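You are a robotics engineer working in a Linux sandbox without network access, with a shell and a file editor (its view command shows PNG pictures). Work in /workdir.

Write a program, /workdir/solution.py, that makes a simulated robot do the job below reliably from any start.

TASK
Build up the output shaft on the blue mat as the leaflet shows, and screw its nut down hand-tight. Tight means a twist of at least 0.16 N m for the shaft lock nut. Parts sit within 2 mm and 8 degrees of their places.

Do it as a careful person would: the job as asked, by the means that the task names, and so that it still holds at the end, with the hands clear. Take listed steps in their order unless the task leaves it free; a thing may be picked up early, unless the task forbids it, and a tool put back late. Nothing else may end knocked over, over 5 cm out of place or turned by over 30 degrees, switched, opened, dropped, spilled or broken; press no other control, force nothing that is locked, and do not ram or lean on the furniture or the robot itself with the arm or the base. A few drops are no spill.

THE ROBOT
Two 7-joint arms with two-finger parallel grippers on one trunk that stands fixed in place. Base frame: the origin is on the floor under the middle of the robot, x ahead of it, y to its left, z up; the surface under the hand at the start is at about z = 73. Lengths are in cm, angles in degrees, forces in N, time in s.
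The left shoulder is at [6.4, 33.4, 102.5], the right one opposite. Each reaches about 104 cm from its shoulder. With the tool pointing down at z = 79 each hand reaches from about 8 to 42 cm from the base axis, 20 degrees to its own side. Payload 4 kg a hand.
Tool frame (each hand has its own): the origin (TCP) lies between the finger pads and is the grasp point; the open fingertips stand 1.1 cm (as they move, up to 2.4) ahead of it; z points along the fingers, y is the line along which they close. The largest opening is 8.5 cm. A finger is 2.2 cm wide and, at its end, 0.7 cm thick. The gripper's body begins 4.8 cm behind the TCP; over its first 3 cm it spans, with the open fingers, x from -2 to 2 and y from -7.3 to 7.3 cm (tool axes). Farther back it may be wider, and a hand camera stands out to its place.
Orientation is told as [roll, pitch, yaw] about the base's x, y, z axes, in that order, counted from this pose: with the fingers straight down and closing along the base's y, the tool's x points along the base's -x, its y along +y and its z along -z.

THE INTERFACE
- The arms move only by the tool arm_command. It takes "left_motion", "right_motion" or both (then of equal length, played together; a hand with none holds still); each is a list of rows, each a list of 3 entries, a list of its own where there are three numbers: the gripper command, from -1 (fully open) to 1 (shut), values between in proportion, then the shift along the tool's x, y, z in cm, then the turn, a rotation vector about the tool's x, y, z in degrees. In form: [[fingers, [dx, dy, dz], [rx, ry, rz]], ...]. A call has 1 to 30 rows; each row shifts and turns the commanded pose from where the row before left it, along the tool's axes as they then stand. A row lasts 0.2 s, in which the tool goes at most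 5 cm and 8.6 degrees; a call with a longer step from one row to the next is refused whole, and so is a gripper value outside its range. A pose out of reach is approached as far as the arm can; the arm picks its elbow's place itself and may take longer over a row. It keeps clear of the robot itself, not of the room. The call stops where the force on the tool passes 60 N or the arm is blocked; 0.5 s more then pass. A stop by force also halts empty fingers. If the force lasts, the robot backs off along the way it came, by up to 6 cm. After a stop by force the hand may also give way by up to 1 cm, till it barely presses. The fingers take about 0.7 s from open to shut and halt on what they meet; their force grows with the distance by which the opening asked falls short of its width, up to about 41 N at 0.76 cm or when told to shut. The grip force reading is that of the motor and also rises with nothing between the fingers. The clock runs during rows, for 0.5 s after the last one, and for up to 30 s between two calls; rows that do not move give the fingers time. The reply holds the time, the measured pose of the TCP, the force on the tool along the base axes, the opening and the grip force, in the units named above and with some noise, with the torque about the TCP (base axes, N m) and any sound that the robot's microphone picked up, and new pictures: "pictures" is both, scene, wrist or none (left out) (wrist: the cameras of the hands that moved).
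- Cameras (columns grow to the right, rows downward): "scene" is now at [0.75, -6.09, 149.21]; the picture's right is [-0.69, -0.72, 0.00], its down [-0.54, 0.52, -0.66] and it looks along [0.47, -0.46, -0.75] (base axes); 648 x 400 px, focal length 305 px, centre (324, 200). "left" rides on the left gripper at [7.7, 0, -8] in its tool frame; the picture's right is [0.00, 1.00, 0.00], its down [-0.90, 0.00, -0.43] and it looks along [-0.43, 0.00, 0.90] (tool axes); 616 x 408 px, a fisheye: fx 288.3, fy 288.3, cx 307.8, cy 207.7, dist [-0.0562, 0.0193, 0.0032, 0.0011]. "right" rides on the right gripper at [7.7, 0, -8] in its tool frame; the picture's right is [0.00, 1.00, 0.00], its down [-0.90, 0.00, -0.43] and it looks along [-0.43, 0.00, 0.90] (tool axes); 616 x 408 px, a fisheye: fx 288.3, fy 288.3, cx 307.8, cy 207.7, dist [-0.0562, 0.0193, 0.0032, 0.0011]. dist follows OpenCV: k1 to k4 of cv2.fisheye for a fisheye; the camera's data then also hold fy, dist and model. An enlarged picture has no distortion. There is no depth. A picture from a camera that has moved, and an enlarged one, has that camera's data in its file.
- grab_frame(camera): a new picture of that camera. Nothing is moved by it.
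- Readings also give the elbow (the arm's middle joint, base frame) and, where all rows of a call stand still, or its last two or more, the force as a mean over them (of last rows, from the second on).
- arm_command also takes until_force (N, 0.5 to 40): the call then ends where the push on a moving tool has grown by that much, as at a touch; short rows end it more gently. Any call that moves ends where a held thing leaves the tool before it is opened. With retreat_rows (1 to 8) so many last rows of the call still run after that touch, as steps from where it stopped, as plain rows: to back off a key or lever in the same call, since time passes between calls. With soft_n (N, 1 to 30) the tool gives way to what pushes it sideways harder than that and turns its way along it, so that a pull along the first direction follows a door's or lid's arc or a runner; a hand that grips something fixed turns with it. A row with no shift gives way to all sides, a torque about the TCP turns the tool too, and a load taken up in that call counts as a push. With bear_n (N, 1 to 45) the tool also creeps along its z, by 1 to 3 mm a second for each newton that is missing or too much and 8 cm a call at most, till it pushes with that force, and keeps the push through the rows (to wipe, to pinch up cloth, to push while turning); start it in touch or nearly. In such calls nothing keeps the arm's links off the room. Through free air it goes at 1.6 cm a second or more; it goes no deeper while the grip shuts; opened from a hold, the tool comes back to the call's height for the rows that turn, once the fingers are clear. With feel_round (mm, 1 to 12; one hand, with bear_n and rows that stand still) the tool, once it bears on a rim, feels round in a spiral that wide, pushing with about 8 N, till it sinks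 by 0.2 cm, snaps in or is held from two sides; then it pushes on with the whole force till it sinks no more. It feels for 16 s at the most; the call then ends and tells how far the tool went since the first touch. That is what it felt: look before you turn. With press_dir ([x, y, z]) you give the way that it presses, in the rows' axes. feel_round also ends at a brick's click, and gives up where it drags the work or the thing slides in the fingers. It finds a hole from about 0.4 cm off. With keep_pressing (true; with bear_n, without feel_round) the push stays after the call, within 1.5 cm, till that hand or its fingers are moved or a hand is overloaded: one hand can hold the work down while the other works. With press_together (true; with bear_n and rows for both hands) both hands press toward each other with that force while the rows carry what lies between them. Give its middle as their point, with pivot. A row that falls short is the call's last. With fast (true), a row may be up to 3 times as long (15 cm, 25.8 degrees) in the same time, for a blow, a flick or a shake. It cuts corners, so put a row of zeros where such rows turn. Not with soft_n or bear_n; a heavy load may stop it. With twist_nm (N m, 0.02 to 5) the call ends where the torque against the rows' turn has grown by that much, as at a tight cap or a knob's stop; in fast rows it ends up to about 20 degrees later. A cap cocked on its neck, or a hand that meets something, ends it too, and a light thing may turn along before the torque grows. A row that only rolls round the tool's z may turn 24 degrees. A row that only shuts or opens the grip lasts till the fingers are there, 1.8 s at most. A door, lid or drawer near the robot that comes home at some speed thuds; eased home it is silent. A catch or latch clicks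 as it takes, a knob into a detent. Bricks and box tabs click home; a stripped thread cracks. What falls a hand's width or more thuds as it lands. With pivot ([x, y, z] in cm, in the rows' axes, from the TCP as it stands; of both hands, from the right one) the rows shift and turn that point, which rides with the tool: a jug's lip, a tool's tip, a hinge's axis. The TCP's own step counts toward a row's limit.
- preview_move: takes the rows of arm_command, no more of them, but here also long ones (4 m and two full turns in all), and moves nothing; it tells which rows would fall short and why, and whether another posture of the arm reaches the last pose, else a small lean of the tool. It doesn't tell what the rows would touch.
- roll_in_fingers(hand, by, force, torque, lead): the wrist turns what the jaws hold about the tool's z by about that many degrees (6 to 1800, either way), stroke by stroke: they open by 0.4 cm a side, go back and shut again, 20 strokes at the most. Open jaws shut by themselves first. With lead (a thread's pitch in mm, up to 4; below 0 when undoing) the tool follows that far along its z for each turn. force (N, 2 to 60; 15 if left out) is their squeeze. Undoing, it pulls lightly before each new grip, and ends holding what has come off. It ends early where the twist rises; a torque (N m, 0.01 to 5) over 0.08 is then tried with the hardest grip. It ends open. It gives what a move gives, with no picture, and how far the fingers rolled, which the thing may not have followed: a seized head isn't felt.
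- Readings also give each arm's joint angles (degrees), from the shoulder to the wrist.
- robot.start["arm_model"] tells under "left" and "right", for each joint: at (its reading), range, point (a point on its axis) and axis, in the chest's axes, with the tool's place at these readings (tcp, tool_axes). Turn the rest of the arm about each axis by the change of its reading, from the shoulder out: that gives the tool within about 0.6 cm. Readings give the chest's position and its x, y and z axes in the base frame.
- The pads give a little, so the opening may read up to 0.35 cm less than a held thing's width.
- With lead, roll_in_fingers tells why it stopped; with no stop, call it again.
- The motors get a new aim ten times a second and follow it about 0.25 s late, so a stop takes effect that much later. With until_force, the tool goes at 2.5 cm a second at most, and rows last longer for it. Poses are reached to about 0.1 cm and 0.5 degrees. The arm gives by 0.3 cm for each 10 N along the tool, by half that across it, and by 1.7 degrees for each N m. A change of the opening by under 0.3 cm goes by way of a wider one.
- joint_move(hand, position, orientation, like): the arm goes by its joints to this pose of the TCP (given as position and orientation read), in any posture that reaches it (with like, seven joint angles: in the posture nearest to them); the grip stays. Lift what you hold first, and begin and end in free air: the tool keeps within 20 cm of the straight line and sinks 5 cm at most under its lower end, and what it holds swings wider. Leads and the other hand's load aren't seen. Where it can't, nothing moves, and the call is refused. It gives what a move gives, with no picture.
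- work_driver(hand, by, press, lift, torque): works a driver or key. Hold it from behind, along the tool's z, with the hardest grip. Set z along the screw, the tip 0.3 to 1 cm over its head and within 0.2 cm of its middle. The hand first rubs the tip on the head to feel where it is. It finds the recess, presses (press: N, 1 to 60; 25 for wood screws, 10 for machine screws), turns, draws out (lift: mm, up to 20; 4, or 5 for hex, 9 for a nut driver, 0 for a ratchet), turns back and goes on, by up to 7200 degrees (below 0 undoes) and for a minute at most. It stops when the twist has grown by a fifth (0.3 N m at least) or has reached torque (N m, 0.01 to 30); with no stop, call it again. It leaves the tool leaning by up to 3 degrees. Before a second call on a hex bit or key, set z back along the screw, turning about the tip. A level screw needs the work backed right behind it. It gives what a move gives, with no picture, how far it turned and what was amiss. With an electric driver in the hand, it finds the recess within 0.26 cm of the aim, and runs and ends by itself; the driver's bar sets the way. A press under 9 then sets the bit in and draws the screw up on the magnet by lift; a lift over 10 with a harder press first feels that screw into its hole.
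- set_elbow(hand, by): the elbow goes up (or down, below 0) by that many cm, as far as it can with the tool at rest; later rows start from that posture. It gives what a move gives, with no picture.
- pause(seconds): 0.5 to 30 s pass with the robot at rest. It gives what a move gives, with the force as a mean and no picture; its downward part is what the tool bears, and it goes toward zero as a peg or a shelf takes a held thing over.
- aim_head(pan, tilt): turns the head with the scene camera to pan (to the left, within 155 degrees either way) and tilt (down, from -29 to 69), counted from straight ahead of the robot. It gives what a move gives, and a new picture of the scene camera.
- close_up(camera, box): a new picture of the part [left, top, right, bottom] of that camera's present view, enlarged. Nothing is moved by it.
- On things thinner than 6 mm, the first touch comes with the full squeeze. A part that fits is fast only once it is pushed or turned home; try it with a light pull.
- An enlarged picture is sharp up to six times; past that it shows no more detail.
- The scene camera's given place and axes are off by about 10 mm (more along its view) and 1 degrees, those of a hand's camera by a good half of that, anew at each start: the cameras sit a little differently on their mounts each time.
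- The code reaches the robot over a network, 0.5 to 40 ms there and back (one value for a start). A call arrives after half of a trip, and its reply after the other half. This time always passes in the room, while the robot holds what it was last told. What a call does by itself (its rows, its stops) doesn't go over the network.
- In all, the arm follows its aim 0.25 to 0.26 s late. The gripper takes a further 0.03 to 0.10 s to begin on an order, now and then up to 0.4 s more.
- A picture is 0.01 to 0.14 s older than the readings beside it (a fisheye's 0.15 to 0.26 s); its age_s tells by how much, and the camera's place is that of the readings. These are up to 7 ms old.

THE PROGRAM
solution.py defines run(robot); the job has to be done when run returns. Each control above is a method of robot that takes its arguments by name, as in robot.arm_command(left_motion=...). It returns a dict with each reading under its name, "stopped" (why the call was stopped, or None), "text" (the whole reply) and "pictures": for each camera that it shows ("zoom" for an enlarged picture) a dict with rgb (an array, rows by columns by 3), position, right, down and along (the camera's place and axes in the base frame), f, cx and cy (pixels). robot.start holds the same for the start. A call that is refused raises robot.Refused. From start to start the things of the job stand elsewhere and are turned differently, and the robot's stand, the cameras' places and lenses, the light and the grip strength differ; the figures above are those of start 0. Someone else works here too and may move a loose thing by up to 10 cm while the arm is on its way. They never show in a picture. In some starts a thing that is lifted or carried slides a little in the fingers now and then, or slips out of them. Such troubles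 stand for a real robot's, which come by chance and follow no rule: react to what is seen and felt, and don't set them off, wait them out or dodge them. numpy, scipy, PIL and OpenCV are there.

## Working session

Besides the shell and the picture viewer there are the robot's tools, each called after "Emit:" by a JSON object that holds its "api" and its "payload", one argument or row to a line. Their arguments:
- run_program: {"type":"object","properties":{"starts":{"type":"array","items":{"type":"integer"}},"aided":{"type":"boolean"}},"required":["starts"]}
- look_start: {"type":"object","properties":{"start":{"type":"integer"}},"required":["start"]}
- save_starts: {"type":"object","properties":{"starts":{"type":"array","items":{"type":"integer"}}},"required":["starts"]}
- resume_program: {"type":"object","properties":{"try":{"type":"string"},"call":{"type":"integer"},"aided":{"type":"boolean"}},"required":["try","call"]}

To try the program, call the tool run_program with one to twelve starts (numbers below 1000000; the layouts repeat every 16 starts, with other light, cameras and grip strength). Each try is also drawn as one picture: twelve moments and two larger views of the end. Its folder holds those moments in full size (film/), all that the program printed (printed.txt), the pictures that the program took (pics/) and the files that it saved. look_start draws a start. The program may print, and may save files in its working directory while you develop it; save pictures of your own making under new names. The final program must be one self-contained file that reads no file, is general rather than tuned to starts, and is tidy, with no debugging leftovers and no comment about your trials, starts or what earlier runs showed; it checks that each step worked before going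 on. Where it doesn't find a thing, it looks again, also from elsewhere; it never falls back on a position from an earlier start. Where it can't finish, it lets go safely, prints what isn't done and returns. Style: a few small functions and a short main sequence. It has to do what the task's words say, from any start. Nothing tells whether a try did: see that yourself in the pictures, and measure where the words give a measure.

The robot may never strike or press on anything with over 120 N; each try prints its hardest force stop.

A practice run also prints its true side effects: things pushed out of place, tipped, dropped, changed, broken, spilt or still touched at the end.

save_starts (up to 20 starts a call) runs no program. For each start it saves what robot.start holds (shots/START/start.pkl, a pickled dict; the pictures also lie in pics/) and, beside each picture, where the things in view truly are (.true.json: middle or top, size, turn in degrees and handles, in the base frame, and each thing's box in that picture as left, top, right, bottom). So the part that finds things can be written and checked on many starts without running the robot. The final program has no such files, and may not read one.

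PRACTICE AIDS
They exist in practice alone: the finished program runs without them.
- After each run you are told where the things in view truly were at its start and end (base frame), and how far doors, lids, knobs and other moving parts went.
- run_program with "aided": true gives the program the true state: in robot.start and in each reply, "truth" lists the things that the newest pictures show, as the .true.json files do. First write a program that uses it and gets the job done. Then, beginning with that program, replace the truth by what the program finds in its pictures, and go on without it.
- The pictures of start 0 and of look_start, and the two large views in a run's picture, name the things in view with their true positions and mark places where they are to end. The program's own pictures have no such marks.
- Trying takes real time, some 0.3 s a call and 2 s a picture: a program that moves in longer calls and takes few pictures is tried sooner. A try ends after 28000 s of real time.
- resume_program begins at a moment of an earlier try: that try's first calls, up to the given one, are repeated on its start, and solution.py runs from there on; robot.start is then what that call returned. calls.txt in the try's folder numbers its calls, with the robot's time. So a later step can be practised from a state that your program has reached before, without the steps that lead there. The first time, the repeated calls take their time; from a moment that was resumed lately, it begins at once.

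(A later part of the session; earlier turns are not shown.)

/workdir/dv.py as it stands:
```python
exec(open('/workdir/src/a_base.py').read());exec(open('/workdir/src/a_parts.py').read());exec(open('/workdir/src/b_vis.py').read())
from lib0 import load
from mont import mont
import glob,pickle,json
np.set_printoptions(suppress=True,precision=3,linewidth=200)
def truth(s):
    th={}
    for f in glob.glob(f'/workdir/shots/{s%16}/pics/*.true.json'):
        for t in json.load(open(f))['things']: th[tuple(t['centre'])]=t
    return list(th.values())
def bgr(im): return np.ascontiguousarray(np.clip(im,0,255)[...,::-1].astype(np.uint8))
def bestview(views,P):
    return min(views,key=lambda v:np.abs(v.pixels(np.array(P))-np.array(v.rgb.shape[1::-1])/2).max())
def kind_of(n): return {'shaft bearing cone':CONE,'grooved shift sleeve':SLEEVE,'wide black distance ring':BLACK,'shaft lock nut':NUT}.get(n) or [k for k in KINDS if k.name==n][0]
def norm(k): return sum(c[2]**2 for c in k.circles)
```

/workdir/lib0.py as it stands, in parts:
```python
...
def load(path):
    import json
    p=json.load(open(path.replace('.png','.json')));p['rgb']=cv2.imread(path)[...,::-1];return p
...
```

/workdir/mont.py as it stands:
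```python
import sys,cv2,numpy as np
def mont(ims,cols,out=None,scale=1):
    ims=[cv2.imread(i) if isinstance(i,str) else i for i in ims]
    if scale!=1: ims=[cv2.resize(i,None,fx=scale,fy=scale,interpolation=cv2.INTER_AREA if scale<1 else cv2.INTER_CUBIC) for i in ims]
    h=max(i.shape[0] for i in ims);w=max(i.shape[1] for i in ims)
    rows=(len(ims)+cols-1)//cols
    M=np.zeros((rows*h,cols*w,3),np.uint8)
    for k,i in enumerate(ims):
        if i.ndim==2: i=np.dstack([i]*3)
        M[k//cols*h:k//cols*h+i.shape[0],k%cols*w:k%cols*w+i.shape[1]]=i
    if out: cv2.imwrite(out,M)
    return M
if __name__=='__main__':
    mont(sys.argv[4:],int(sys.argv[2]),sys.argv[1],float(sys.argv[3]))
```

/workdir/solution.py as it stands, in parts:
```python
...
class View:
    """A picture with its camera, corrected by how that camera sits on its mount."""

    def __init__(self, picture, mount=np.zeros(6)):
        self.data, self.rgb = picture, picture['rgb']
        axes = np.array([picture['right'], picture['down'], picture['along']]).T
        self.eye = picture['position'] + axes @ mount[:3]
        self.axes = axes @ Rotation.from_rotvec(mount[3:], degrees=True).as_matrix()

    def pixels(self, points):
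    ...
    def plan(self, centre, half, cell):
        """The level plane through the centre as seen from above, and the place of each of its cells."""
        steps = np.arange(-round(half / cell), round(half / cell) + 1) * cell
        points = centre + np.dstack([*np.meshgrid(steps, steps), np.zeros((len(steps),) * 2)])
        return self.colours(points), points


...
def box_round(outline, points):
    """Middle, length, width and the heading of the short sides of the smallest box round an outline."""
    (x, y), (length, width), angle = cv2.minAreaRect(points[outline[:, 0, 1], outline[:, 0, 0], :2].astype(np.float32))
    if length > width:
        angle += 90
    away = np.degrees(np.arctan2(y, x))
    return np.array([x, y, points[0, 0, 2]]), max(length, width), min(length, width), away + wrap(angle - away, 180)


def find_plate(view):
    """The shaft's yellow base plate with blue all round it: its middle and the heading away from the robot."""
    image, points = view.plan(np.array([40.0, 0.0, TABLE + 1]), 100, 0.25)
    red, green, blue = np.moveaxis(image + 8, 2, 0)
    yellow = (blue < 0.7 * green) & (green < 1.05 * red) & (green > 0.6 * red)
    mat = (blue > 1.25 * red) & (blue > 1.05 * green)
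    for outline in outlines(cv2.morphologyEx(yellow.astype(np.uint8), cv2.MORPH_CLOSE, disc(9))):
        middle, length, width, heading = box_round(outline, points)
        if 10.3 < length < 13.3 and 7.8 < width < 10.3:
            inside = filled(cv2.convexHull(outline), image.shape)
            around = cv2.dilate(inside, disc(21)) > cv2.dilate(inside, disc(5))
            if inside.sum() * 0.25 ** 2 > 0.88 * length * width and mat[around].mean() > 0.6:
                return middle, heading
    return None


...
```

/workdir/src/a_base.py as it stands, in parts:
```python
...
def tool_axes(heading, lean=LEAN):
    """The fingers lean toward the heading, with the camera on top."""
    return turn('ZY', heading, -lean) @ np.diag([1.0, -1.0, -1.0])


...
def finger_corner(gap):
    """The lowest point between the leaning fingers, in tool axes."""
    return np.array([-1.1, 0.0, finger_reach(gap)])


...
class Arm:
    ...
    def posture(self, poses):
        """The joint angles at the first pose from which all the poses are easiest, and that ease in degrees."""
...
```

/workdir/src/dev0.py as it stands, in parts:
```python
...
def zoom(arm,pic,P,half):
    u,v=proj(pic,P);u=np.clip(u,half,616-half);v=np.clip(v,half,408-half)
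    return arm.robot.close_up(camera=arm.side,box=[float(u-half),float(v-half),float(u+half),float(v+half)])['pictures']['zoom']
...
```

View /workdir/start0/pics/000_scene.png

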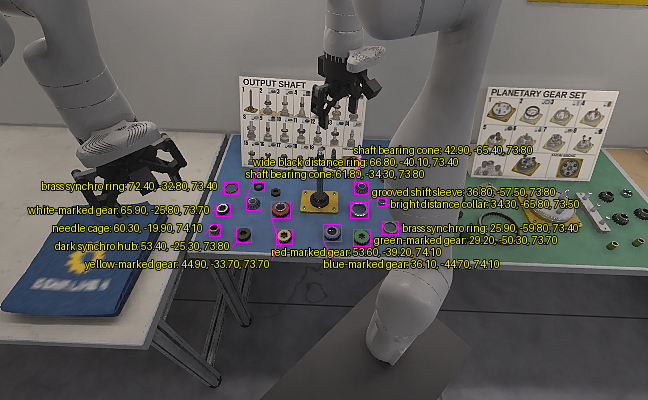

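```bash
cd /workdir && ls runs/019_start4 runs/019_start4/pics | head -100; cat runs/019_start4/printed.txt; ls v | head -80; python3 -c "
from dv import *
for t in truth(0): print(t)
"
```

```text
runs/019_start4:
calls.txt
film
film.png
pics
printed.txt
solution.py
things.pkl

runs/019_start4/pics:
000_left.json
000_left.png
000_right.json
000_right.png
000_scene.json
000_scene.png
006_right.json
006_right.png
007_zoom.json
007_zoom.png
008_right.json
008_right.png
009_zoom.json
009_zoom.png
010_zoom.json
010_zoom.png
011_zoom.json
011_zoom.png
012_zoom.json
012_zoom.png
013_zoom.json
013_zoom.png
014_zoom.json
014_zoom.png
015_zoom.json
015_zoom.png
016_zoom.json
016_zoom.png
017_zoom.json
017_zoom.png
018_zoom.json
018_zoom.png
019_zoom.json
019_zoom.png
020_zoom.json
020_zoom.png
021_zoom.json
021_zoom.png
022_zoom.json
022_zoom.png
023_zoom.json
023_zoom.png
024_zoom.json
024_zoom.png
025_zoom.json
025_zoom.png
028_right.json
028_right.png
029_zoom.json
029_zoom.png
033_right.json
033_right.png
034_zoom.json
034_zoom.png
038_right.json
038_right.png
039_zoom.json
039_zoom.png
042_right.json
042_right.png
043_zoom.json
043_zoom.png
047_right.json
047_right.png
048_zoom.json
048_zoom.png
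051_right.json
051_right.png
052_zoom.json
052_zoom.png
057_right.json
057_right.png
058_zoom.json
058_zoom.png
061_right.json
061_right.png
062_zoom.json
062_zoom.png
t 7.3 want [-33.  12.   0.  79.  -0.  89.   3.] got [-32.  13.   2.  78.  -0.  89.   4.]
t 14.7 want [-14.   5.  -0.  93.   6.  71. -32.] got [-14.   5.  -0.  93.   6.  71. -32.]
[ 48.01251221 -50.31250763  95.75      ] -45.000000000000014
t 17.4 want [-19.  13.  -0.  90.   6.  66. -28.] got [-18.  13.   2.  90.   5.  66. -27.]
t 24.3 want [-30.  18.   0.  84. -12.  76.  77.] got [-30.  18.  -1.  84. -12.  76.  77.]
t 35.6 want [  -4.   25.   20.   75.    3.   87. -113.] got [  -3.   24.   21.   75.    3.   87. -113.]
t 38.7 want [  -8.   26.   16.   46.    4.  114. -110.] got [  -7.   26.   18.   46.    4.  113. -109.]
[-120, -110, -100, -90, 40, 50, 60, 70]
t 42.3 want [  34.   38.   47.   78.   27.   87. -106.] got [  35.   37.   47.   79.   27.   88. -105.]
t 58.1 want [-76.  32. -35.  83. -35.  86. 111.] got [-75.  33. -34.  82. -35.  86. 111.]
a.png
b.png
cal1.pkl
cal12.pkl
cal14.pkl
cal4.pkl
s1.png
s12.png
{'name': 'shaft bearing cone', 'centre': [61.8, -34.3, 73.8], 'size': [4.3, 4.3, 1.7], 'yaw': 142.0, 'tilt': 0, 'foot_top_z': [73.0, 74.7], 'box': [167, 206, 189, 229]}
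{'name': 'bronze thrust ring', 'centre': [28.0, -70.6, 73.4], 'size': [4.0, 4.0, 0.8], 'yaw': -176.0, 'tilt': 0, 'foot_top_z': [73.0, 73.8], 'box': [24, 65, 44, 93]}
{'name': 'needle cage', 'centre': [60.3, -19.9, 74.1], 'size': [2.7, 2.7, 2.2], 'yaw': 5.0, 'tilt': 0, 'foot_top_z': [73.0, 75.2], 'box': [238, 204, 256, 224]}
{'name': 'red-marked gear', 'centre': [53.6, -39.2, 74.1], 'size': [6.0, 6.0, 2.2], 'yaw': 154.0, 'tilt': 0, 'foot_top_z': [73.0, 75.2], 'box': [133, 162, 163, 195]}
{'name': 'brass synchro ring', 'centre': [25.9, -59.8, 73.4], 'size': [4.9, 4.9, 0.8], 'yaw': -11.0, 'tilt': 0, 'foot_top_z': [73.0, 73.8], 'box': [48, 40, 74, 75]}
{'name': 'dark synchro hub', 'centre': [53.4, -25.3, 73.8], 'size': [4.2, 4.2, 1.6], 'yaw': 172.0, 'tilt': 0, 'foot_top_z': [73.0, 74.6], 'box': [201, 163, 227, 190]}
{'name': 'grooved shift sleeve', 'centre': [36.8, -57.5, 73.8], 'size': [5.8, 5.8, 1.6], 'yaw': 128.0, 'tilt': 0, 'foot_top_z': [73.0, 74.6], 'box': [55, 87, 85, 125]}
{'name': 'needle cage', 'centre': [40.4, -74.4, 74.1], 'size': [2.7, 2.7, 2.2], 'yaw': -164.0, 'tilt': 0, 'foot_top_z': [73.0, 75.2], 'box': [23, 126, 37, 142]}
{'name': 'brass synchro ring', 'centre': [72.4, -32.8, 73.4], 'size': [4.9, 4.9, 0.8], 'yaw': -133.0, 'tilt': 0, 'foot_top_z': [73.0, 73.8], 'box': [183, 253, 201, 269]}
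{'name': 'blue-marked gear', 'centre': [36.1, -44.7, 74.1], 'size': [5.5, 5.5, 2.2], 'yaw': 10.0, 'tilt': 0, 'foot_top_z': [73.0, 75.2], 'box': [94, 71, 128, 110]}
{'name': 'wide black distance ring', 'centre': [66.8, -40.1, 73.4], 'size': [3.6, 3.6, 0.8], 'yaw': 47.0, 'tilt': 0, 'foot_top_z': [73.0, 73.8], 'box': [150, 230, 167, 248]}
{'name': 'green-marked gear', 'centre': [29.2, -50.3, 73.7], 'size': [5.1, 5.1, 1.4], 'yaw': -45.0, 'tilt': 0, 'foot_top_z': [73.0, 74.4], 'box': [74, 43, 107, 81]}
{'name': 'bright distance collar', 'centre': [34.3, -65.8, 73.5], 'size': [2.7, 2.7, 1.1], 'yaw': 123.0, 'tilt': 0, 'foot_top_z': [73.0, 74.1], 'box': [40, 92, 54, 110]}
{'name': 'yellow-marked gear', 'centre': [44.9, -33.7, 73.7], 'size': [4.6, 4.6, 1.4], 'yaw': -40.0, 'tilt': 0, 'foot_top_z': [73.0, 74.4], 'box': [151, 115, 180, 146]}
{'name': 'white-marked gear', 'centre': [65.9, -25.8, 73.7], 'size': [4.1, 4.1, 1.4], 'yaw': 36.0, 'tilt': 0, 'foot_top_z': [73.0, 74.4], 'box': [209, 228, 231, 249]}
{'name': 'shaft bearing cone', 'centre': [42.9, -65.4, 73.8], 'size': [4.3, 4.3, 1.7], 'yaw': 77.0, 'tilt': 0, 'foot_top_z': [73.0, 74.7], 'box': [44, 125, 63, 151]}
```

```bash
cd /workdir && python3 mont.py v/a.png 2 1.2 runs/019_start4/pics/006_right.png runs/019_start1/pics/006_right.png runs/019_start12/pics/006_right.png runs/019_start14/pics/006_right.png; cat kin.py | head -60; cat body.py | head -40
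```

```text
class Kin:
    def __init__(s,start,side):
        m=start['arm_model'][side]
        C=np.array(start['chest axes']).T;c=np.array(start['chest position'])
        s.at=np.array(m['at']);s.lim=np.array(m['range'])
        s.pt=np.array(m['point'])@C.T+c;s.ax=np.array(m['axis'])@C.T
        s.ax/=np.linalg.norm(s.ax,axis=1,keepdims=True)
        s.tcp=C@np.array(m['tcp'])+c;s.Rt=C@np.array(m['tool_axes']).T
    def fk(s,q):
        Rs=Rot.from_rotvec(s.ax*np.radians(np.asarray(q)-s.at)[:,None]).as_matrix()
        R=np.eye(3);t=np.zeros(3);P=np.empty((7,3));A=np.empty((7,3))
        for i in range(7):
            P[i]=R@s.pt[i]+t;A[i]=R@s.ax[i]
            t=t+R@(s.pt[i]-Rs[i]@s.pt[i]);R=R@Rs[i]
        return R@s.tcp+t,R@s.Rt,P,A
    def ik(s,p,R,q,it=60,pull=0.15):
        q=np.array(q,float);mid=s.lim.mean(1);half=np.diff(s.lim)[:,0]/2
        for k in range(it):
            t,Rt,P,A=s.fk(q)
            e=np.r_[p-t,30*Rot.from_matrix(R@Rt.T).as_rotvec()]
            J=np.vstack([np.cross(A,t-P).T,30*A.T])
            Ji=J.T@np.linalg.inv(J@J.T+np.eye(6))
            z=-pull*((q-mid)/half)**7*(k<it-6)
            d=Ji@e+z-Ji@(J@z)
            d*=min(1,0.4/(np.abs(d).max()+1e-9))
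            q=np.clip(q+np.degrees(d),s.lim[:,0],s.lim[:,1])
        return q,np.linalg.norm(e)
    def solve(s,p,R,near=None,fam=None):
        az=np.degrees(np.arctan2(*(p-s.pt[1])[1::-1]));best=None
        for q7 in ((-110,110) if fam is None else (110*fam,)):
          for sw in (-1,1):
            q0=np.array([0,35,0,85,0,50,q7],float)
            q0[0]=s.seed_q1(az);q0[2]=0
            q,e=s.ik(p,R,s.seed(az,sw*20,q7))
            m=np.min(np.minimum(q-s.lim[:,0],s.lim[:,1]-q))
            sc=min(m,25)+0.3*min(s.fk(q)[2][3][2]-125,0)-(0 if near is None else 0.02*np.abs(q-near).max())
            if e<.1 and q[5]>12 and q[6]*q7>-2000 and (best is None or sc>best[0]): best=(sc,q)
        return None if best is None else best[1]
    def seed_q1(s,az): return az*np.sign(s.ax[0][2])
    def seed(s,az,sw,q7): return np.array([s.seed_q1(az)+sw,35,sw,85,0,50,q7],float)
def txt(A): print('   TXT',A.r['stopped'],[l for l in A.r['text'].split('\n') if ': [' not in l and not l.startswith(('t:','left_','right_'))])
def tr(A):
    A.r=A.robot.grab_frame(camera='right') | {k:v for k,v in A.r.items() if k not in('pictures','truth')}
    print('   truth',[t for t in A.r.get('truth',[]) if 'nut' in t['name']])
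def run(robot):
    st=pickle.load(open('/workdir/shots/0/start.pkl','rb'))
    A=Arm(robot,'right');K=Kin(st,'right');T=np.array([47.716,-50.537,95.776]);H=-44
    A.go(g=1.,wait=5);A.show('shut');tr(A)
    R0_=A.R;p0=A.p
    for j in range(16):
        A.cmd([[1.,[0,0,0],[0,0,1.]]]+[[1.,[0,0,0],[0,0,0]]]*2);T_=[robot.pause(seconds=.5)['right_ft_torque'][2] for _ in range(3)];print(A.r['right_orientation'],np.mean(T_).round(3),A.r['right_finger_gap']);txt(A);tr(A)
        if np.mean(T_)>.55: break
    A.go(g=gv(4.5),wait=3);tr(A)
```

View /workdir/v/a.png

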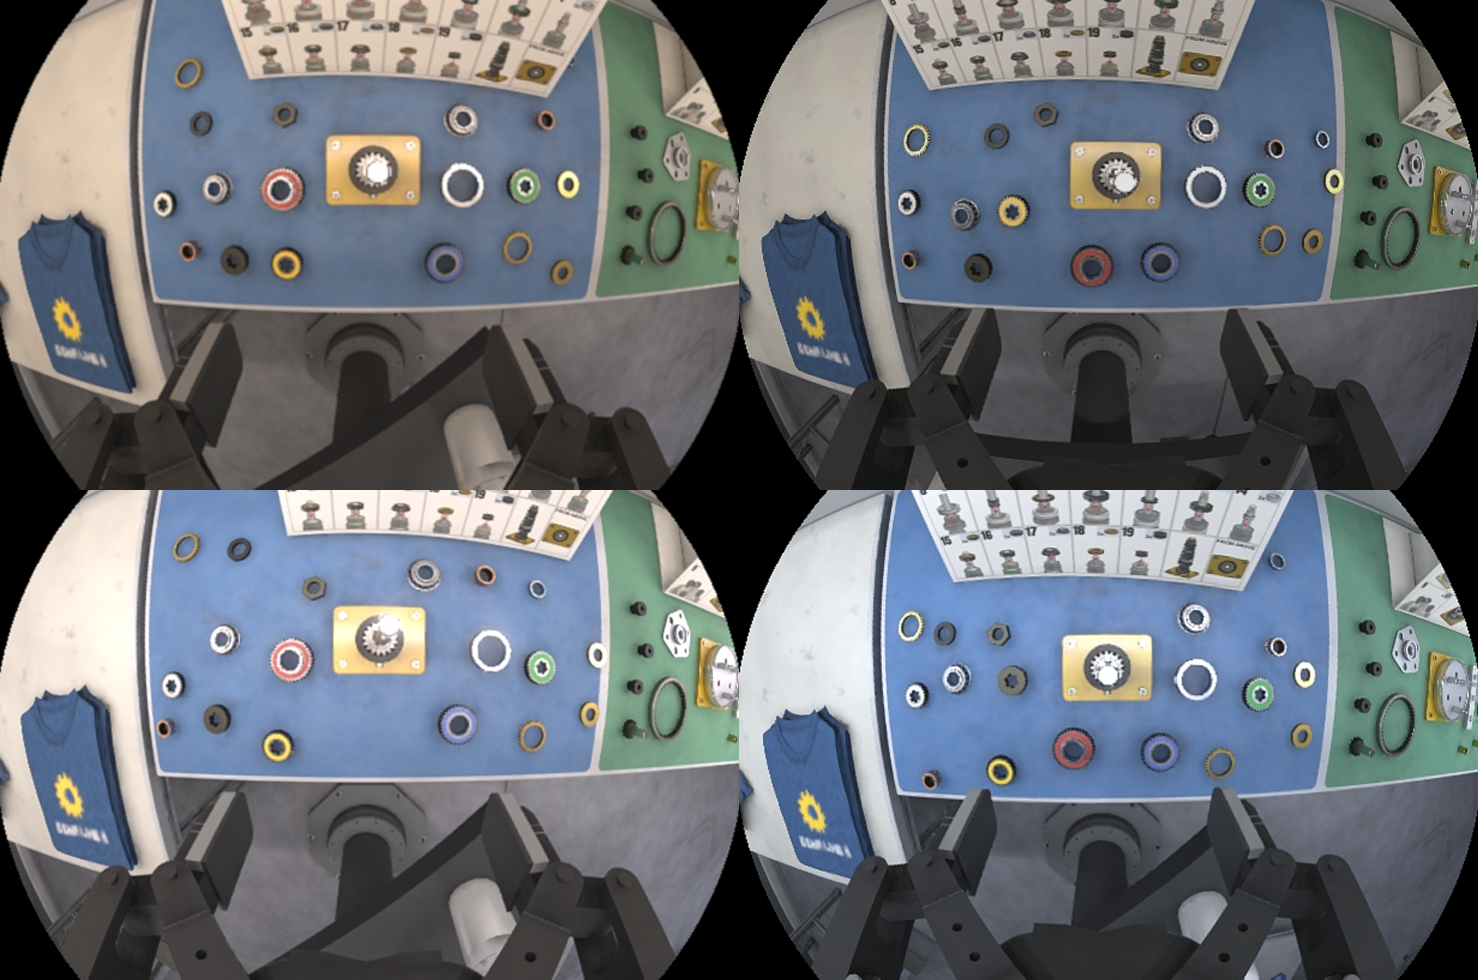

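```bash
cd /workdir && cat > t_nut.py <<'E'
from dv import *
class Rb: pass
for s in (1,4):
    r=Rb();r.start=pickle.load(open(f'shots/{s}/start.pkl','rb'))
    m,t=pickle.load(open(f'v/cal{s}.pkl','rb'));print(s,t,m)
    for side in('right','left'):
        A=Arm(r,side)
        for lean in (0,20,30,40):
            out=[]
            for h in range(-180,180,15):
                ps=[]
                for d in (0,30,60,90,120):
                    R=tool_axes(h-d,lean);ps.append((np.r_[t[:2],95.3]-R@finger_corner(3),R))
                ps=[(np.r_[ps[0][0][:2],106],ps[0][1])]+ps
                q,room=A.posture(ps)
                if room>0: out.append((h,round(room)))
            print(side,lean,out)
E
python3 t_nut.py; python3 -c "
import json;print(json.load(open('/workdir/runs/019_start4/pics/007_zoom.json')));print(json.load(open('/workdir/runs/019_start4/pics/006_right.json')))
import cv2;print(cv2.imread('/workdir/runs/019_start4/pics/007_zoom.png').shape)"; head -20 runs/019_start4/calls.txt
```

```text
1 [69.512 -1.97  96.235] [-0.144 -0.061 -0.538 -0.3    0.172 -0.17 ]
right 0 []
right 20 [(75, 23)]
right 30 [(75, 30), (90, 25)]
right 40 [(75, 26), (90, 27)]
left 0 []
left 20 []
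left 30 [(30, 26)]
left 40 [(30, 26)]
4 [ 47.728 -50.535  95.673] [ 0.206 -0.211  0.598 -0.061  0.279 -0.074]
right 0 [(-180, 15), (-165, 2), (-120, 7), (-105, 17), (-90, 24), (-75, 29), (-60, 30), (-45, 30), (-30, 30), (-15, 30), (0, 30), (15, 30), (30, 30), (45, 30), (60, 30), (75, 30), (90, 30), (105, 30), (120, 30), (135, 30), (150, 29), (165, 22)]
right 20 [(-180, 1), (-120, 2), (-105, 8), (-90, 14), (-75, 20), (-60, 25), (-45, 29), (-30, 30), (-15, 30), (0, 30), (15, 30), (30, 30), (45, 30), (60, 30), (75, 30), (90, 27), (105, 20), (120, 16), (135, 12), (150, 10), (165, 5)]
right 30 [(-105, 0), (-90, 6), (-75, 9), (-60, 13), (-45, 17), (-30, 24), (-15, 24), (0, 24), (15, 24), (30, 24), (45, 24), (60, 24), (75, 24), (90, 22), (105, 13), (120, 5)]
right 40 [(-60, 0), (-45, 7), (-30, 12), (-15, 13), (0, 12), (15, 13), (30, 12), (45, 13), (60, 12), (75, 13), (90, 13), (105, 5)]
left 0 []
left 20 []
left 30 []
left 40 []
{'position': [48.47, -50.08, 119.12], 'right': [-0.7097, -0.7045, -0.001], 'down': [-0.6855, 0.6902, 0.2316], 'along': [-0.1625, 0.1651, -0.9728], 'f': 1586.2, 'cx': 269.4, 'cy': 694.2, 'age_s': 0.175}
{'position': [48.47, -50.08, 119.12], 'right': [-0.7097, -0.7045, -0.001], 'down': [-0.6855, 0.6902, 0.2316], 'along': [-0.1625, 0.1651, -0.9728], 'f': 288.3, 'cx': 307.8, 'cy': 207.7, 'fy': 288.3, 'dist': [-0.0562, 0.0193, 0.0032, 0.0011], 'model': 'fisheye', 'age_s': 0.168}
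(616, 616, 3)
1 7.3 s joint_move
2 14.7 s joint_move
3 15.7 s pause
4 15.7 s grab_frame
5 15.8 s close_up
6 15.9 s grab_frame
7 15.9 s close_up
8 15.9 s close_up
9 15.9 s close_up
10 15.9 s close_up
11 15.9 s close_up
12 15.9 s close_up
13 16.0 s close_up
14 16.0 s close_up
15 16.0 s close_up
16 16.0 s close_up
17 16.0 s close_up
18 16.1 s close_up
19 16.1 s close_up
20 16.1 s close_up
```

```bash
cd /workdir && cp -r src src_old && cat > src/a_base.py <<'E'
"""Builds up the output shaft: finds the parts, threads them on in the leaflet's order and screws the nut down."""
from typing import NamedTuple

import cv2
import numpy as np
from scipy.optimize import least_squares, linear_sum_assignment
from scipy.spatial.transform import Rotation

UP = np.array([0.0, 0.0, 1.0])
TABLE = 73.0          # rough height of the mat, measured afresh by touch
SHAFT_HEIGHT = 22.75  # from the mat to the shaft's end
TRANSIT = 33.0        # above the mat: clears the shaft and the leaflet
LEAN = 55.0           # lets a held ring run down the shaft with the hand beside it
LEAD = 0.15           # of the nut's thread
STROKE = 120          # degrees that the nut is turned between two grips
TWIST = 0.3           # N m, safely more than hand-tight asks for
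CAMERA = np.array([7.7, 0.0, -8.0])
JOINT_LIMITS = np.array([175, 126, 175, 145, 175, 117, 175.0])
UPPER_ARM, FOREARM, HAND = 42.07, 31.43, 30.95


class Trouble(Exception):
    """A step did not work."""


E
cat > src/a_parts.py <<'E'
# ---------------------------------------------------------------- the parts

class Kind(NamedTuple):
    """A part: its size, the circles that show from above as (radius, height, strength), and its top's warmth."""
    name: str
    width: float
    height: float
    circles: tuple
    warmth: float = 0.0
    sixfold: tuple = ()        # two radii between which its edge steps six times round
    grip: tuple = (0.0, 0.12)  # how far ahead of its middle and over its underside the fingers' corner goes
    lean: float = LEAN


def flat(height, *edges):
    return tuple((radius, height, strength) for radius, strength in edges)


SPLINE, GROOVES = ((0.82, 0.4), (0.92, -0.2), (1.04, 0.6)), (1.04, 0.82)
CONE = Kind('bearing cone', 4.3, 1.7, flat(1.7, (1.06, 0.7), (1.24, 0.6)) + flat(1.55, (1.42, 0.9), (1.86, 1.2)))
BRONZE = Kind('bronze thrust ring', 4.0, 0.8, flat(0.8, (1.08, 1.2), (1.96, 1.2)), 0.4)
CAGE = Kind('needle cage', 2.7, 2.2, flat(2.2, (1.03, 1.2), (1.32, 1.1)), 0.45)
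RED = Kind('red-marked gear', 6.0, 2.2, flat(2.2, (1.4, 1.2), (1.73, 1.0)) + flat(1.4, (1.9, 0.0), (2.53, 0.9)), 0.65)
BRASS = Kind('brass synchro ring', 4.9, 0.8, flat(0.8, (1.82, 1.2), (2.2, 0.9)), 0.6)
HUB = Kind('dark synchro hub', 4.2, 1.6, flat(1.6, *SPLINE, (1.98, 0.7)), 0.15, GROOVES)
SLEEVE = Kind('shift sleeve', 5.8, 1.6, flat(1.6, (2.24, 1.3), (2.82, 1.3)))
BLUE = Kind('blue-marked gear', 5.5, 2.2, flat(2.2, (1.38, 1.3), (1.84, 1.3), (2.3, 1.0)), -0.8, grip=(0.0, 0.87))
BLACK = Kind('black distance ring', 3.6, 0.8, flat(0.8, (1.06, 1.1), (1.78, 1.1)))
GREEN = Kind('green-marked gear', 5.1, 1.4, flat(1.4, *SPLINE, (1.3, 1.3), (2.12, 0.8)), -0.1, GROOVES)
COLLAR = Kind('bright distance collar', 2.7, 1.1, flat(1.1, (1.06, 1.1), (1.32, 1.1)))
YELLOW = Kind('yellow-marked gear', 4.6, 1.4, flat(1.4, *SPLINE, (1.3, 1.3), (1.88, 1.2)), 1.0, GROOVES)
WHITE = Kind('white-marked gear', 4.1, 1.4, flat(1.4, *SPLINE, (1.31, 1.1), (1.62, 1.0)), 0.0, GROOVES)
NUT = Kind('lock nut', 3.0, 1.3, flat(1.3, (1.6, 0.3), (0.88, 0.9), (1.48, 0.6)), 0.15, (1.47, 1.65), (-0.45, 0.2), 30)

# The leaflet's steps: each part, and how high above the mat its underside comes to rest.
STEPS = [(CONE, 4.0), (BRONZE, 5.7), (CAGE, 6.5), (RED, 6.5), (BRASS, 7.9), (HUB, 8.7), (SLEEVE, 8.7), (CAGE, 10.3),
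         (BRASS, 10.3), (BLUE, 10.3), (BLACK, 12.5), (GREEN, 13.3), (COLLAR, 14.7), (YELLOW, 15.8), (WHITE, 17.2),
         (CONE, 18.6), (BRONZE, 20.3), (NUT, 21.2)]
THREAD_START = 22.15  # where the nut's underside rests before it is turned
KINDS = list(dict.fromkeys(kind for kind, _ in STEPS))


E
cat > src/a_zgeo.py <<'E'
# ---------------------------------------------------------------- geometry

def toward(heading):
    return np.array([np.cos(np.radians(heading)), np.sin(np.radians(heading)), 0.0])


def at_height(point, z):
    return np.array([point[0], point[1], z])


def wrap(angle, period=360.0):
    return (angle + period / 2) % period - period / 2


def tool_axes(heading, lean):
    """The fingers lean toward the heading, with the camera on top."""
    return Rotation.from_euler('ZY', [heading, -lean], degrees=True).as_matrix() @ np.diag([1.0, -1.0, -1.0])


def heading_of(R):
    return np.degrees(np.arctan2(R[0, 1], -R[1, 1]))


def finger_corner(gap):
    """The lowest point between the leaning fingers at this opening, in tool axes."""
    return np.array([-1.1, 0.0, np.sqrt(5.75 ** 2 - (gap / 2 - 0.55) ** 2) - 3.3])


def grip_pose(kind, foot, heading):
    """The tool's pose that holds a part with the middle of its underside at the foot."""
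    R = tool_axes(heading, kind.lean)
    return foot + kind.grip[0] * toward(heading) + kind.grip[1] * UP - R @ finger_corner(kind.width), R


def hand_spheres(p, R, gap):
    """Centres and radii of spheres that enclose the fingers, the gripper, its camera and the wrist."""
    spheres = [(8.2, 0, -9.1, 1.9), (-4.2, 0, -9.3, 1.5), (-4.2, 0, -11, 1.5), (0, 0, -11, 4), (0, 0, -16, 4.2),
               (0, 0, -21, 4.5), (0, 0, -26, 5), (0, 0, -31, 7.5)]
    for side in (-1, 1):
        spheres += [(0, side * (gap / 2 + 0.35), finger_corner(gap)[2] - 1, 1), (0, side * (gap / 2 + 0.8), -1.2, 1.3),
                    (0, side * (gap / 2 + 1.3), -4, 1.9), (0, 4 * side, -7.5, 2.1), (5.5, 3 * side, -15.5, 2.2)]
    spheres = np.array(spheres)
    return p + spheres[:, :3] @ R.T, spheres[:, 3]


E
cat > src/b_vis.py <<'E'
# ---------------------------------------------------------------- pictures

class View:
    """A picture with its camera, corrected by how that camera sits on its mount."""

    def __init__(self, picture, mount=np.zeros(6)):
        self.data, self.rgb = picture, picture['rgb']
        axes = np.array([picture['right'], picture['down'], picture['along']]).T
        self.eye = picture['position'] + axes @ mount[:3]
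        self.axes = axes @ Rotation.from_rotvec(mount[3:], degrees=True).as_matrix()

    def pixels(self, points):
        x, y, z = np.moveaxis((points - self.eye) @ self.axes, -1, 0)
        if self.data.get('model') == 'fisheye':
            r = np.hypot(x, y) + 1e-9
            angle = np.arctan2(r, z)
            scale = angle * np.polyval([*self.data['dist'][::-1], 1], angle ** 2) / r
        else:
            scale = 1 / np.maximum(z, 1e-3)
        f = self.data['f']
        return np.stack([self.data['cx'] + f * x * scale, self.data['cy'] + self.data.get('fy', f) * y * scale], -1)

    def shows(self, point, half):
        pixels = self.pixels(point + half * np.array([toward(h) for h in range(0, 360, 45)]))
        return ((pixels > 0) & (pixels < self.rgb.shape[1::-1])).all()

    def plan(self, centre, half, cell):
        """The level plane through the centre as seen from above, and the place of each of its cells."""
        shifts = grid(half, cell)
        points = centre + np.dstack([shifts.real, shifts.imag, np.zeros(shifts.shape)])
        uv = (self.pixels(points) - 0.5).astype(np.float32)
        return cv2.remap(self.rgb, uv[..., 0], uv[..., 1], cv2.INTER_LINEAR).astype(np.float32), points

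    def cells(self, points, centre, half, cell):
        """The columns and rows at which the points show in such a plan."""
        points = self.eye + (points - self.eye) * (centre[2] - self.eye[2]) / (points[..., 2:] - self.eye[2])
        return np.rint((points - centre)[..., :2] / cell).astype(np.int32) + round(half / cell)


def grid(half, cell):
    steps = np.arange(-round(half / cell), round(half / cell) + 1) * cell
    return steps[None] + 1j * steps[:, None]


def disc(diameter):
    return cv2.getStructuringElement(cv2.MORPH_ELLIPSE, (int(diameter) | 1,) * 2)


def outlines(mask):
    return cv2.findContours(mask.astype(np.uint8), cv2.RETR_EXTERNAL, cv2.CHAIN_APPROX_NONE)[0]


def filled(outline, shape):
    return cv2.drawContours(np.zeros(shape[:2], np.uint8), [outline], 0, 1, -1)


def box_round(outline, points):
    """Middle, length, width and the heading of the short sides of the smallest box round an outline."""
    (x, y), (length, width), angle = cv2.minAreaRect(points[outline[:, 0, 1], outline[:, 0, 0], :2].astype(np.float32))
    if length > width:
        angle += 90
    away = np.degrees(np.arctan2(y, x))
    return np.array([x, y, points[0, 0, 2]]), max(length, width), min(length, width), away + wrap(angle - away, 180)


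def find_plate(view):
    """The shaft's yellow base plate with blue all round it: its middle and the heading away from the robot."""
    image, points = view.plan(np.array([40.0, 0.0, TABLE + 1]), 100, 0.25)
    red, green, blue = np.moveaxis(image + 8, 2, 0)
    yellow = (blue < 0.7 * green) & (green < 1.05 * red) & (green > 0.6 * red)
    mat = (blue > 1.25 * red) & (blue > 1.05 * green)
    for outline in outlines(cv2.morphologyEx(yellow.astype(np.uint8), cv2.MORPH_CLOSE, disc(9))):
        middle, length, width, heading = box_round(outline, points)
        if 10.3 < length < 13.3 and 7.8 < width < 10.3:
            inside = filled(cv2.convexHull(outline), image.shape)
            around = cv2.dilate(inside, disc(21)) > cv2.dilate(inside, disc(5))
            if inside.sum() * 0.25 ** 2 > 0.88 * length * width and mat[around].mean() > 0.6:
                return middle, heading
    return None


class MatPlan:
    """The blue mat from above: its area, and which cells of it are covered by things."""
    HALF, CELL = 60, 0.15

    def __init__(self, view, centre):
        self.view, self.centre = view, centre
        image, self.points = view.plan(centre, self.HALF, self.CELL)
        red, green, blue = np.moveaxis(np.log(cv2.GaussianBlur(image, (0, 0), 1) + 5), 2, 0)
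        near = (np.linalg.norm(self.points - centre, axis=2) < 25) & (blue - red > 0.2)
        if near.sum() * self.CELL ** 2 < 200:
            raise Trouble('the blue mat is not in view')
        mat = ((blue - red > 0.5 * np.median((blue - red)[near])) & (blue > np.median(blue[near]) - 0.55)
               & (blue - green > 0.4 * np.median((blue - green)[near]))).astype(np.uint8)
        mat = cv2.morphologyEx(mat, cv2.MORPH_OPEN, disc(0.7 / self.CELL))
        pieces = [o for o in outlines(mat)
                  if cv2.contourArea(o) * self.CELL ** 2 > 30 and (filled(o, mat.shape) & near).any()]
        self.area = cv2.erode(filled(cv2.convexHull(np.vstack(pieces)), mat.shape), disc(0.6 / self.CELL))
        covered = cv2.drawContours(np.zeros_like(mat), outlines(self.area > mat), -1, 1, -1)
        self.covered = cv2.morphologyEx(covered, cv2.MORPH_OPEN, disc(1.1 / self.CELL))

    def plate(self):
        """The middle and heading of the base plate."""
        boxes = [box_round(outline, self.points) for outline in outlines(self.covered)]
        middle, length, width, heading = min(boxes, key=lambda box: np.linalg.norm(box[0] - self.centre))
        if not (10.5 < length < 13.5 and 7.8 < width < 10.5):
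            raise Trouble('the base plate is not in view')
        return middle, heading

    def leaflet(self, heading):
        """The middle of the leaflet's foot, its half width, and the heading in which it leans back."""
        outline = max(outlines(self.covered), key=cv2.contourArea)
        rim = self.points[outline[:, 0, 1], outline[:, 0, 0]] - self.centre
        _, h, back = max(((abs(rim @ toward(h) - back) < 0.3).sum(), h, back)
                         for h in heading + np.arange(-15, 16) for back in np.arange(6, 22, 0.2))
        across = rim[abs(rim @ toward(h) - back) < 0.5] @ toward(h + 90)
        if len(across) == 0 or np.ptp(across) < 30:
            return self.centre + 10 * toward(heading), 30, heading
        return self.centre + back * toward(h) + (across.min() + across.max()) / 2 * toward(h + 90), np.ptp(across) / 2, h

    def strike_out(self, corners):
        """Takes a known convex thing out of the covered cells."""
        cells = self.view.cells(np.array(corners), self.centre, self.HALF, self.CELL)
        cv2.fillConvexPoly(self.covered, cv2.convexHull(cells), 0)

    def biggest(self):
        """The middle of the widest patch that is still covered, or None."""
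        depth = cv2.distanceTransform(self.covered, cv2.DIST_L2, 5) * self.CELL
        return self.points[np.unravel_index(depth.argmax(), depth.shape)] if depth.max() > 0.65 else None


def cylinder(foot, radius, height):
    return [foot + radius * toward(h) + z * UP for h in range(0, 360, 20) for z in (0, height)]


def find_shaft_end(view, guess, reach):
    """The contrast and place of the bright disc inside the shaft's dark chamfer, on the level of the guess."""
    cell = 0.015
    image, points = view.plan(guess, reach + 1, cell)
    grey, r = image.mean(2), abs(grid(0.9, cell))
    near = np.linalg.norm(points - guess, axis=2) < reach
    best = -1, None
    for radius in (0.62, 0.64, 0.66, 0.68, 0.70):
        inner, outer = (r > radius - 0.1) & (r <= radius), (r > radius) & (r < radius + 0.08)
        contrast = cv2.filter2D(grey, -1, inner / inner.sum() - outer / outer.sum()) * near
        if contrast.max() > best[0]:
            best = contrast.max(), points[np.unravel_index(contrast.argmax(), contrast.shape)]
    return best


def fit_mount(sightings, tip, height_error):
    """The camera's correction and the shaft's end that agree best with (picture, pixel) sightings, and the misses."""
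    def misses(x):
        views = [View(picture, x[:6]) for picture, _ in sightings]
        return np.array([(v.pixels(x[6:]) - pixel) * ((x[6:] - v.eye) @ v.axes[:, 2]) / v.data['f']
                         for v, (_, pixel) in zip(views, sightings)])

    def errors(x):
        return np.r_[misses(x).ravel() / 0.03, x[:6] / 0.6, (x[6:] - tip) / [2, 2, height_error]]

    x = least_squares(errors, np.r_[np.zeros(6), tip], loss='soft_l1', f_scale=2).x
    return x[:6], x[6:], np.linalg.norm(misses(x), axis=1)


def edge_field(image, cell):
    """Edge strength, evened out locally, with twice the edge's direction as its phase."""
    smooth = cv2.GaussianBlur(np.sqrt(image), (0, 0), 0.025 / cell)
    slope = (np.gradient(smooth, axis=1) + 1j * np.gradient(smooth, axis=0)) / cell
    power = (abs(slope) ** 2).sum(2)
    return (slope ** 2).sum(2) / (0.5 * power + cv2.GaussianBlur(power, (0, 0), 0.12 / cell) + 8)


class Patch:
    """A close view of one spot, in which round parts are matched by their circles."""
    HALF, CELL = 5.0, 0.025
    ROUND = np.exp(2j * np.pi * np.arange(72) / 72)

    def __init__(self, view, centre):
        self.view, self.centre = view, centre
        self.image, _ = view.plan(centre, self.HALF, self.CELL)
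        self.edges = edge_field(self.image, self.CELL)

    def circle(self, field, feet, radius, height, axes=np.eye(3)):
        rim = np.c_[radius * self.ROUND.real, radius * self.ROUND.imag, np.full(len(self.ROUND), height)]
        cells = self.view.cells(feet[..., None, :] + rim @ axes.T, self.centre, self.HALF, self.CELL)
        cells = np.clip(cells, 0, len(field) - 1)
        return field[cells[..., 1], cells[..., 0]]

    def rim_edges(self, feet, radius, height, axes=np.eye(3)):
        return (self.circle(self.edges, feet, radius, height, axes) / self.ROUND ** 2).real

    def gain(self, kind, feet, axes=np.eye(3)):
        """How much of the edges is explained by such a part with the middle of its underside at each of the feet."""
        return sum(strength * (2 * self.rim_edges(feet, radius, height, axes).mean(-1) - strength)
                   for radius, height, strength in kind.circles)

    def place(self, kind, guess, reach, axes=np.eye(3)):
        """The best place for such a part within reach of the guess, and its gain there."""
        for half, step in ((reach, 0.08), (0.08, 0.016)):
            shifts = grid(half, step).ravel()
            shifts = shifts[abs(shifts) <= half]
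            feet = guess + np.c_[shifts.real, shifts.imag, np.zeros(len(shifts))]
            gains = self.gain(kind, feet, axes)
            guess = feet[gains.argmax()]
        return guess, gains.max()

    def warmth(self, kind, foot):
        """How much more red than blue the part's top is, with the mat taken as the measure of the light."""
        (inner, _, _), (outer, height, _) = kind.circles[-2:]
        top = np.median(self.circle(self.image, foot, (inner + outer) / 2, height), 0) + 5
        around = self.image[::8, ::8].reshape(-1, 3) + 5
        warmths = np.log(around[:, 0] / around[:, 2])
        return np.log(top[0] / top[2]) - np.percentile(warmths, 25) - 0.55

    def phase(self, kind, foot, axes=np.eye(3)):
        """The heading of a spline groove, or of a flat of the nut."""
        inner, outer = (self.rim_edges(foot, radius, kind.height, axes) for radius in kind.sixfold)
        return np.degrees(np.angle(((inner - outer) * self.ROUND ** 6).sum())) / 6


def convincing(kind, gain):
    return gain > 0.3 * sum(strength ** 2 for _, _, strength in kind.circles)


class Spot:
    """Something that lies on the mat, with how well and where each kind of part would fit it."""

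    def __init__(self, view, guess, reach):
        self.patch = Patch(view, guess + UP)
        self.feet, self.scores = {}, {}
        for kind in KINDS:
            self.feet[kind], gain = self.patch.place(kind, guess, reach)
            self.scores[kind] = gain - 1.5 * (self.patch.warmth(kind, self.feet[kind]) - kind.warmth) ** 2
        self.kind = max(KINDS, key=self.scores.get)

    @property
    def foot(self):
        return self.feet[self.kind]

    def could_be(self, kind):
        return convincing(kind, self.scores[kind]) and self.scores[kind] > max(self.scores.values()) - 0.5


E
cat > src/c_arm.py <<'E'
# ---------------------------------------------------------------- arms

class Arm:
    SWIVELS = np.radians(np.arange(-70, 71, 10.0))[:, None]

    def __init__(self, robot, side):
        self.robot, self.side = robot, side
        self.sign = 1 if side == 'right' else -1
        self.shoulder = np.array(robot.start['chest position']) + [6.0, -33.0 * self.sign, 0.0]
        self.reply = robot.start
        self.p, self.R = self.measured()
        self.gap = 8.5
        self.parked = False
        self.mount = np.zeros(6)   # correction of the camera's place and axes
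        self.tip = None            # the shaft's end as this arm finds it
        self.last_frame = None

    def read(self, name):
        return np.array(self.reply[f'{self.side}_{name}'])

    def measured(self):
        R = Rotation.from_euler('xyz', self.read('orientation'), degrees=True).as_matrix()
        return self.read('position'), R @ np.diag([-1.0, 1.0, -1.0])

    def postures(self, p, R):
        """Joint angles and elbow places for a range of elbow swivels, or None out of reach."""
        wrist = p - HAND * R[:, 2]
        span = np.linalg.norm(wrist - self.shoulder)
        if not 24 < span < UPPER_ARM + FOREARM - 1:
            return None
        line = (wrist - self.shoulder) / span
        high = (UP - line * line[2]) / np.hypot(line[0], line[1])
        along = (UPPER_ARM ** 2 - FOREARM ** 2 + span ** 2) / (2 * span)
        out = np.cos(self.SWIVELS) * high + np.sin(self.SWIVELS) * np.cross(line, high)
        elbow = self.shoulder + along * line + np.sqrt(UPPER_ARM ** 2 - along ** 2) * out
        upper, fore = (elbow - self.shoulder) / UPPER_ARM, (wrist - elbow) / FOREARM
        hinge = np.cross(out, line)
        first = Rotation.from_matrix(np.stack([np.cross(hinge, upper), hinge, upper], -1))
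        second = Rotation.from_matrix(np.stack([np.cross(hinge, fore), hinge, fore], -1))
        last = second.inv() * Rotation.from_matrix(R @ np.diag([-1.0, -1.0, 1.0]))
        q = np.c_[first.as_euler('ZYZ'), np.arccos((upper * fore).sum(1)), last.as_euler('ZYZ')]
        s = self.sign
        return np.degrees(q) * [s, 1, -s, 1, -s, 1, -s], elbow

    def posture(self, poses):
        """The joint angles at the first pose from which all the poses are easiest, and that ease in degrees."""
        found = [self.postures(p, R) for p, R in poses]
        if any(f is None for f in found):
            return None, -99
        q, elbow = (np.array(part) for part in zip(*found))
        room = np.minimum((JOINT_LIMITS - abs(q)).min(2), np.minimum(q[..., 5] - 10, 2 * (elbow[..., 2] - 108)))
        room = np.minimum(room.min(0), 30) - 99 * (abs(np.diff(q, axis=0))[..., 4:] > 150).any((0, 2))
        best = np.argmax(room - 3 * abs(self.SWIVELS[:, 0]))
        return q[0, best], room[best]

    def follow(self, poses, **options):
        """Goes through the poses, a row for each. Returns why it stopped early, if it did."""
        grip, rows = float(np.clip(1 - 2 * self.gap / 8.5, -1, 1)), []
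        for p, R in poses:
            spin = Rotation.from_matrix(self.R.T @ R).as_rotvec(degrees=True)
            rows.append([grip, (self.R.T @ (p - self.p)).round(5).tolist(), spin.round(5).tolist()])
            self.p, self.R = p, R
        for k in range(0, len(rows), 30):
            self.reply = self.robot.arm_command(**{f'{self.side}_motion': rows[k:k + 30]}, **options)
            if self.reply['stopped']:
                self.p, self.R = self.measured()
                return self.reply['stopped']
        if 'bear_n' in options:
            self.p, self.R = self.measured()
        elif np.linalg.norm(self.measured()[0] - self.p) > 1:
            self.p, self.R = self.measured()
            raise Trouble(f'the {self.side} arm fell short of its aim')
        return None

    def line(self, p, R=None, step=4.5, **options):
        spin = Rotation.from_matrix(self.R.T @ (self.R if R is None else R)).as_rotvec()
        count = int(max(1, np.ceil(np.linalg.norm(p - self.p) / step), np.ceil(np.linalg.norm(spin) / 0.14)))
        return self.follow([(self.p + (p - self.p) * share, self.R @ Rotation.from_rotvec(spin * share).as_matrix())
                            for share in np.arange(1, count + 1) / count], **options)

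    def swing(self, p, R, like=None):
        """A move by the joints; over a short way it trims the pose more finely than rows do."""
        like = self.read('joint angles') if like is None else like
        angles = Rotation.from_matrix(R @ np.diag([-1.0, 1.0, -1.0])).as_euler('xyz', degrees=True)
        self.reply = self.robot.joint_move(hand=self.side, position=p.tolist(), orientation=angles.tolist(),
                                           like=like.tolist())
        self.p, self.R = self.measured() if self.reply['stopped'] else (p, R)

    def travel(self, p, R, like=None):
        """A long move through free air."""
        self.parked = False
        self.swing(p, R, self.posture([(p, R)])[0] if like is None else like)
        if self.reply['stopped']:
            raise Trouble(f"the {self.side} arm was stopped: {self.reply['stopped']}")

    def park(self):
        if not self.parked:
            self.travel(np.array([40, -55 * self.sign, TABLE + 42]), tool_axes(-30 * self.sign, 0))
            self.parked = True

    def grip(self, gap):
        self.gap = gap
        self.follow([(self.p, self.R)] * 2)

    def view(self):
        self.reply = self.robot.pause(seconds=0.5)
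        picture = self.robot.grab_frame(camera=self.side)['pictures'][self.side]
        self.last_frame = picture, *self.measured()
        return View(picture, self.mount)

    def close_view(self, point, half):
        """An enlarged view that reaches about so far round the point."""
        if self.last_frame is None:
            self.view()
        (picture, then_p, then_R), (p, R) = self.last_frame, self.measured()
        frame, point = View(picture, self.mount), then_p + then_R @ R.T @ (point - p)
        size = np.clip(picture['f'] * half / np.linalg.norm(point - frame.eye), 51, 150)
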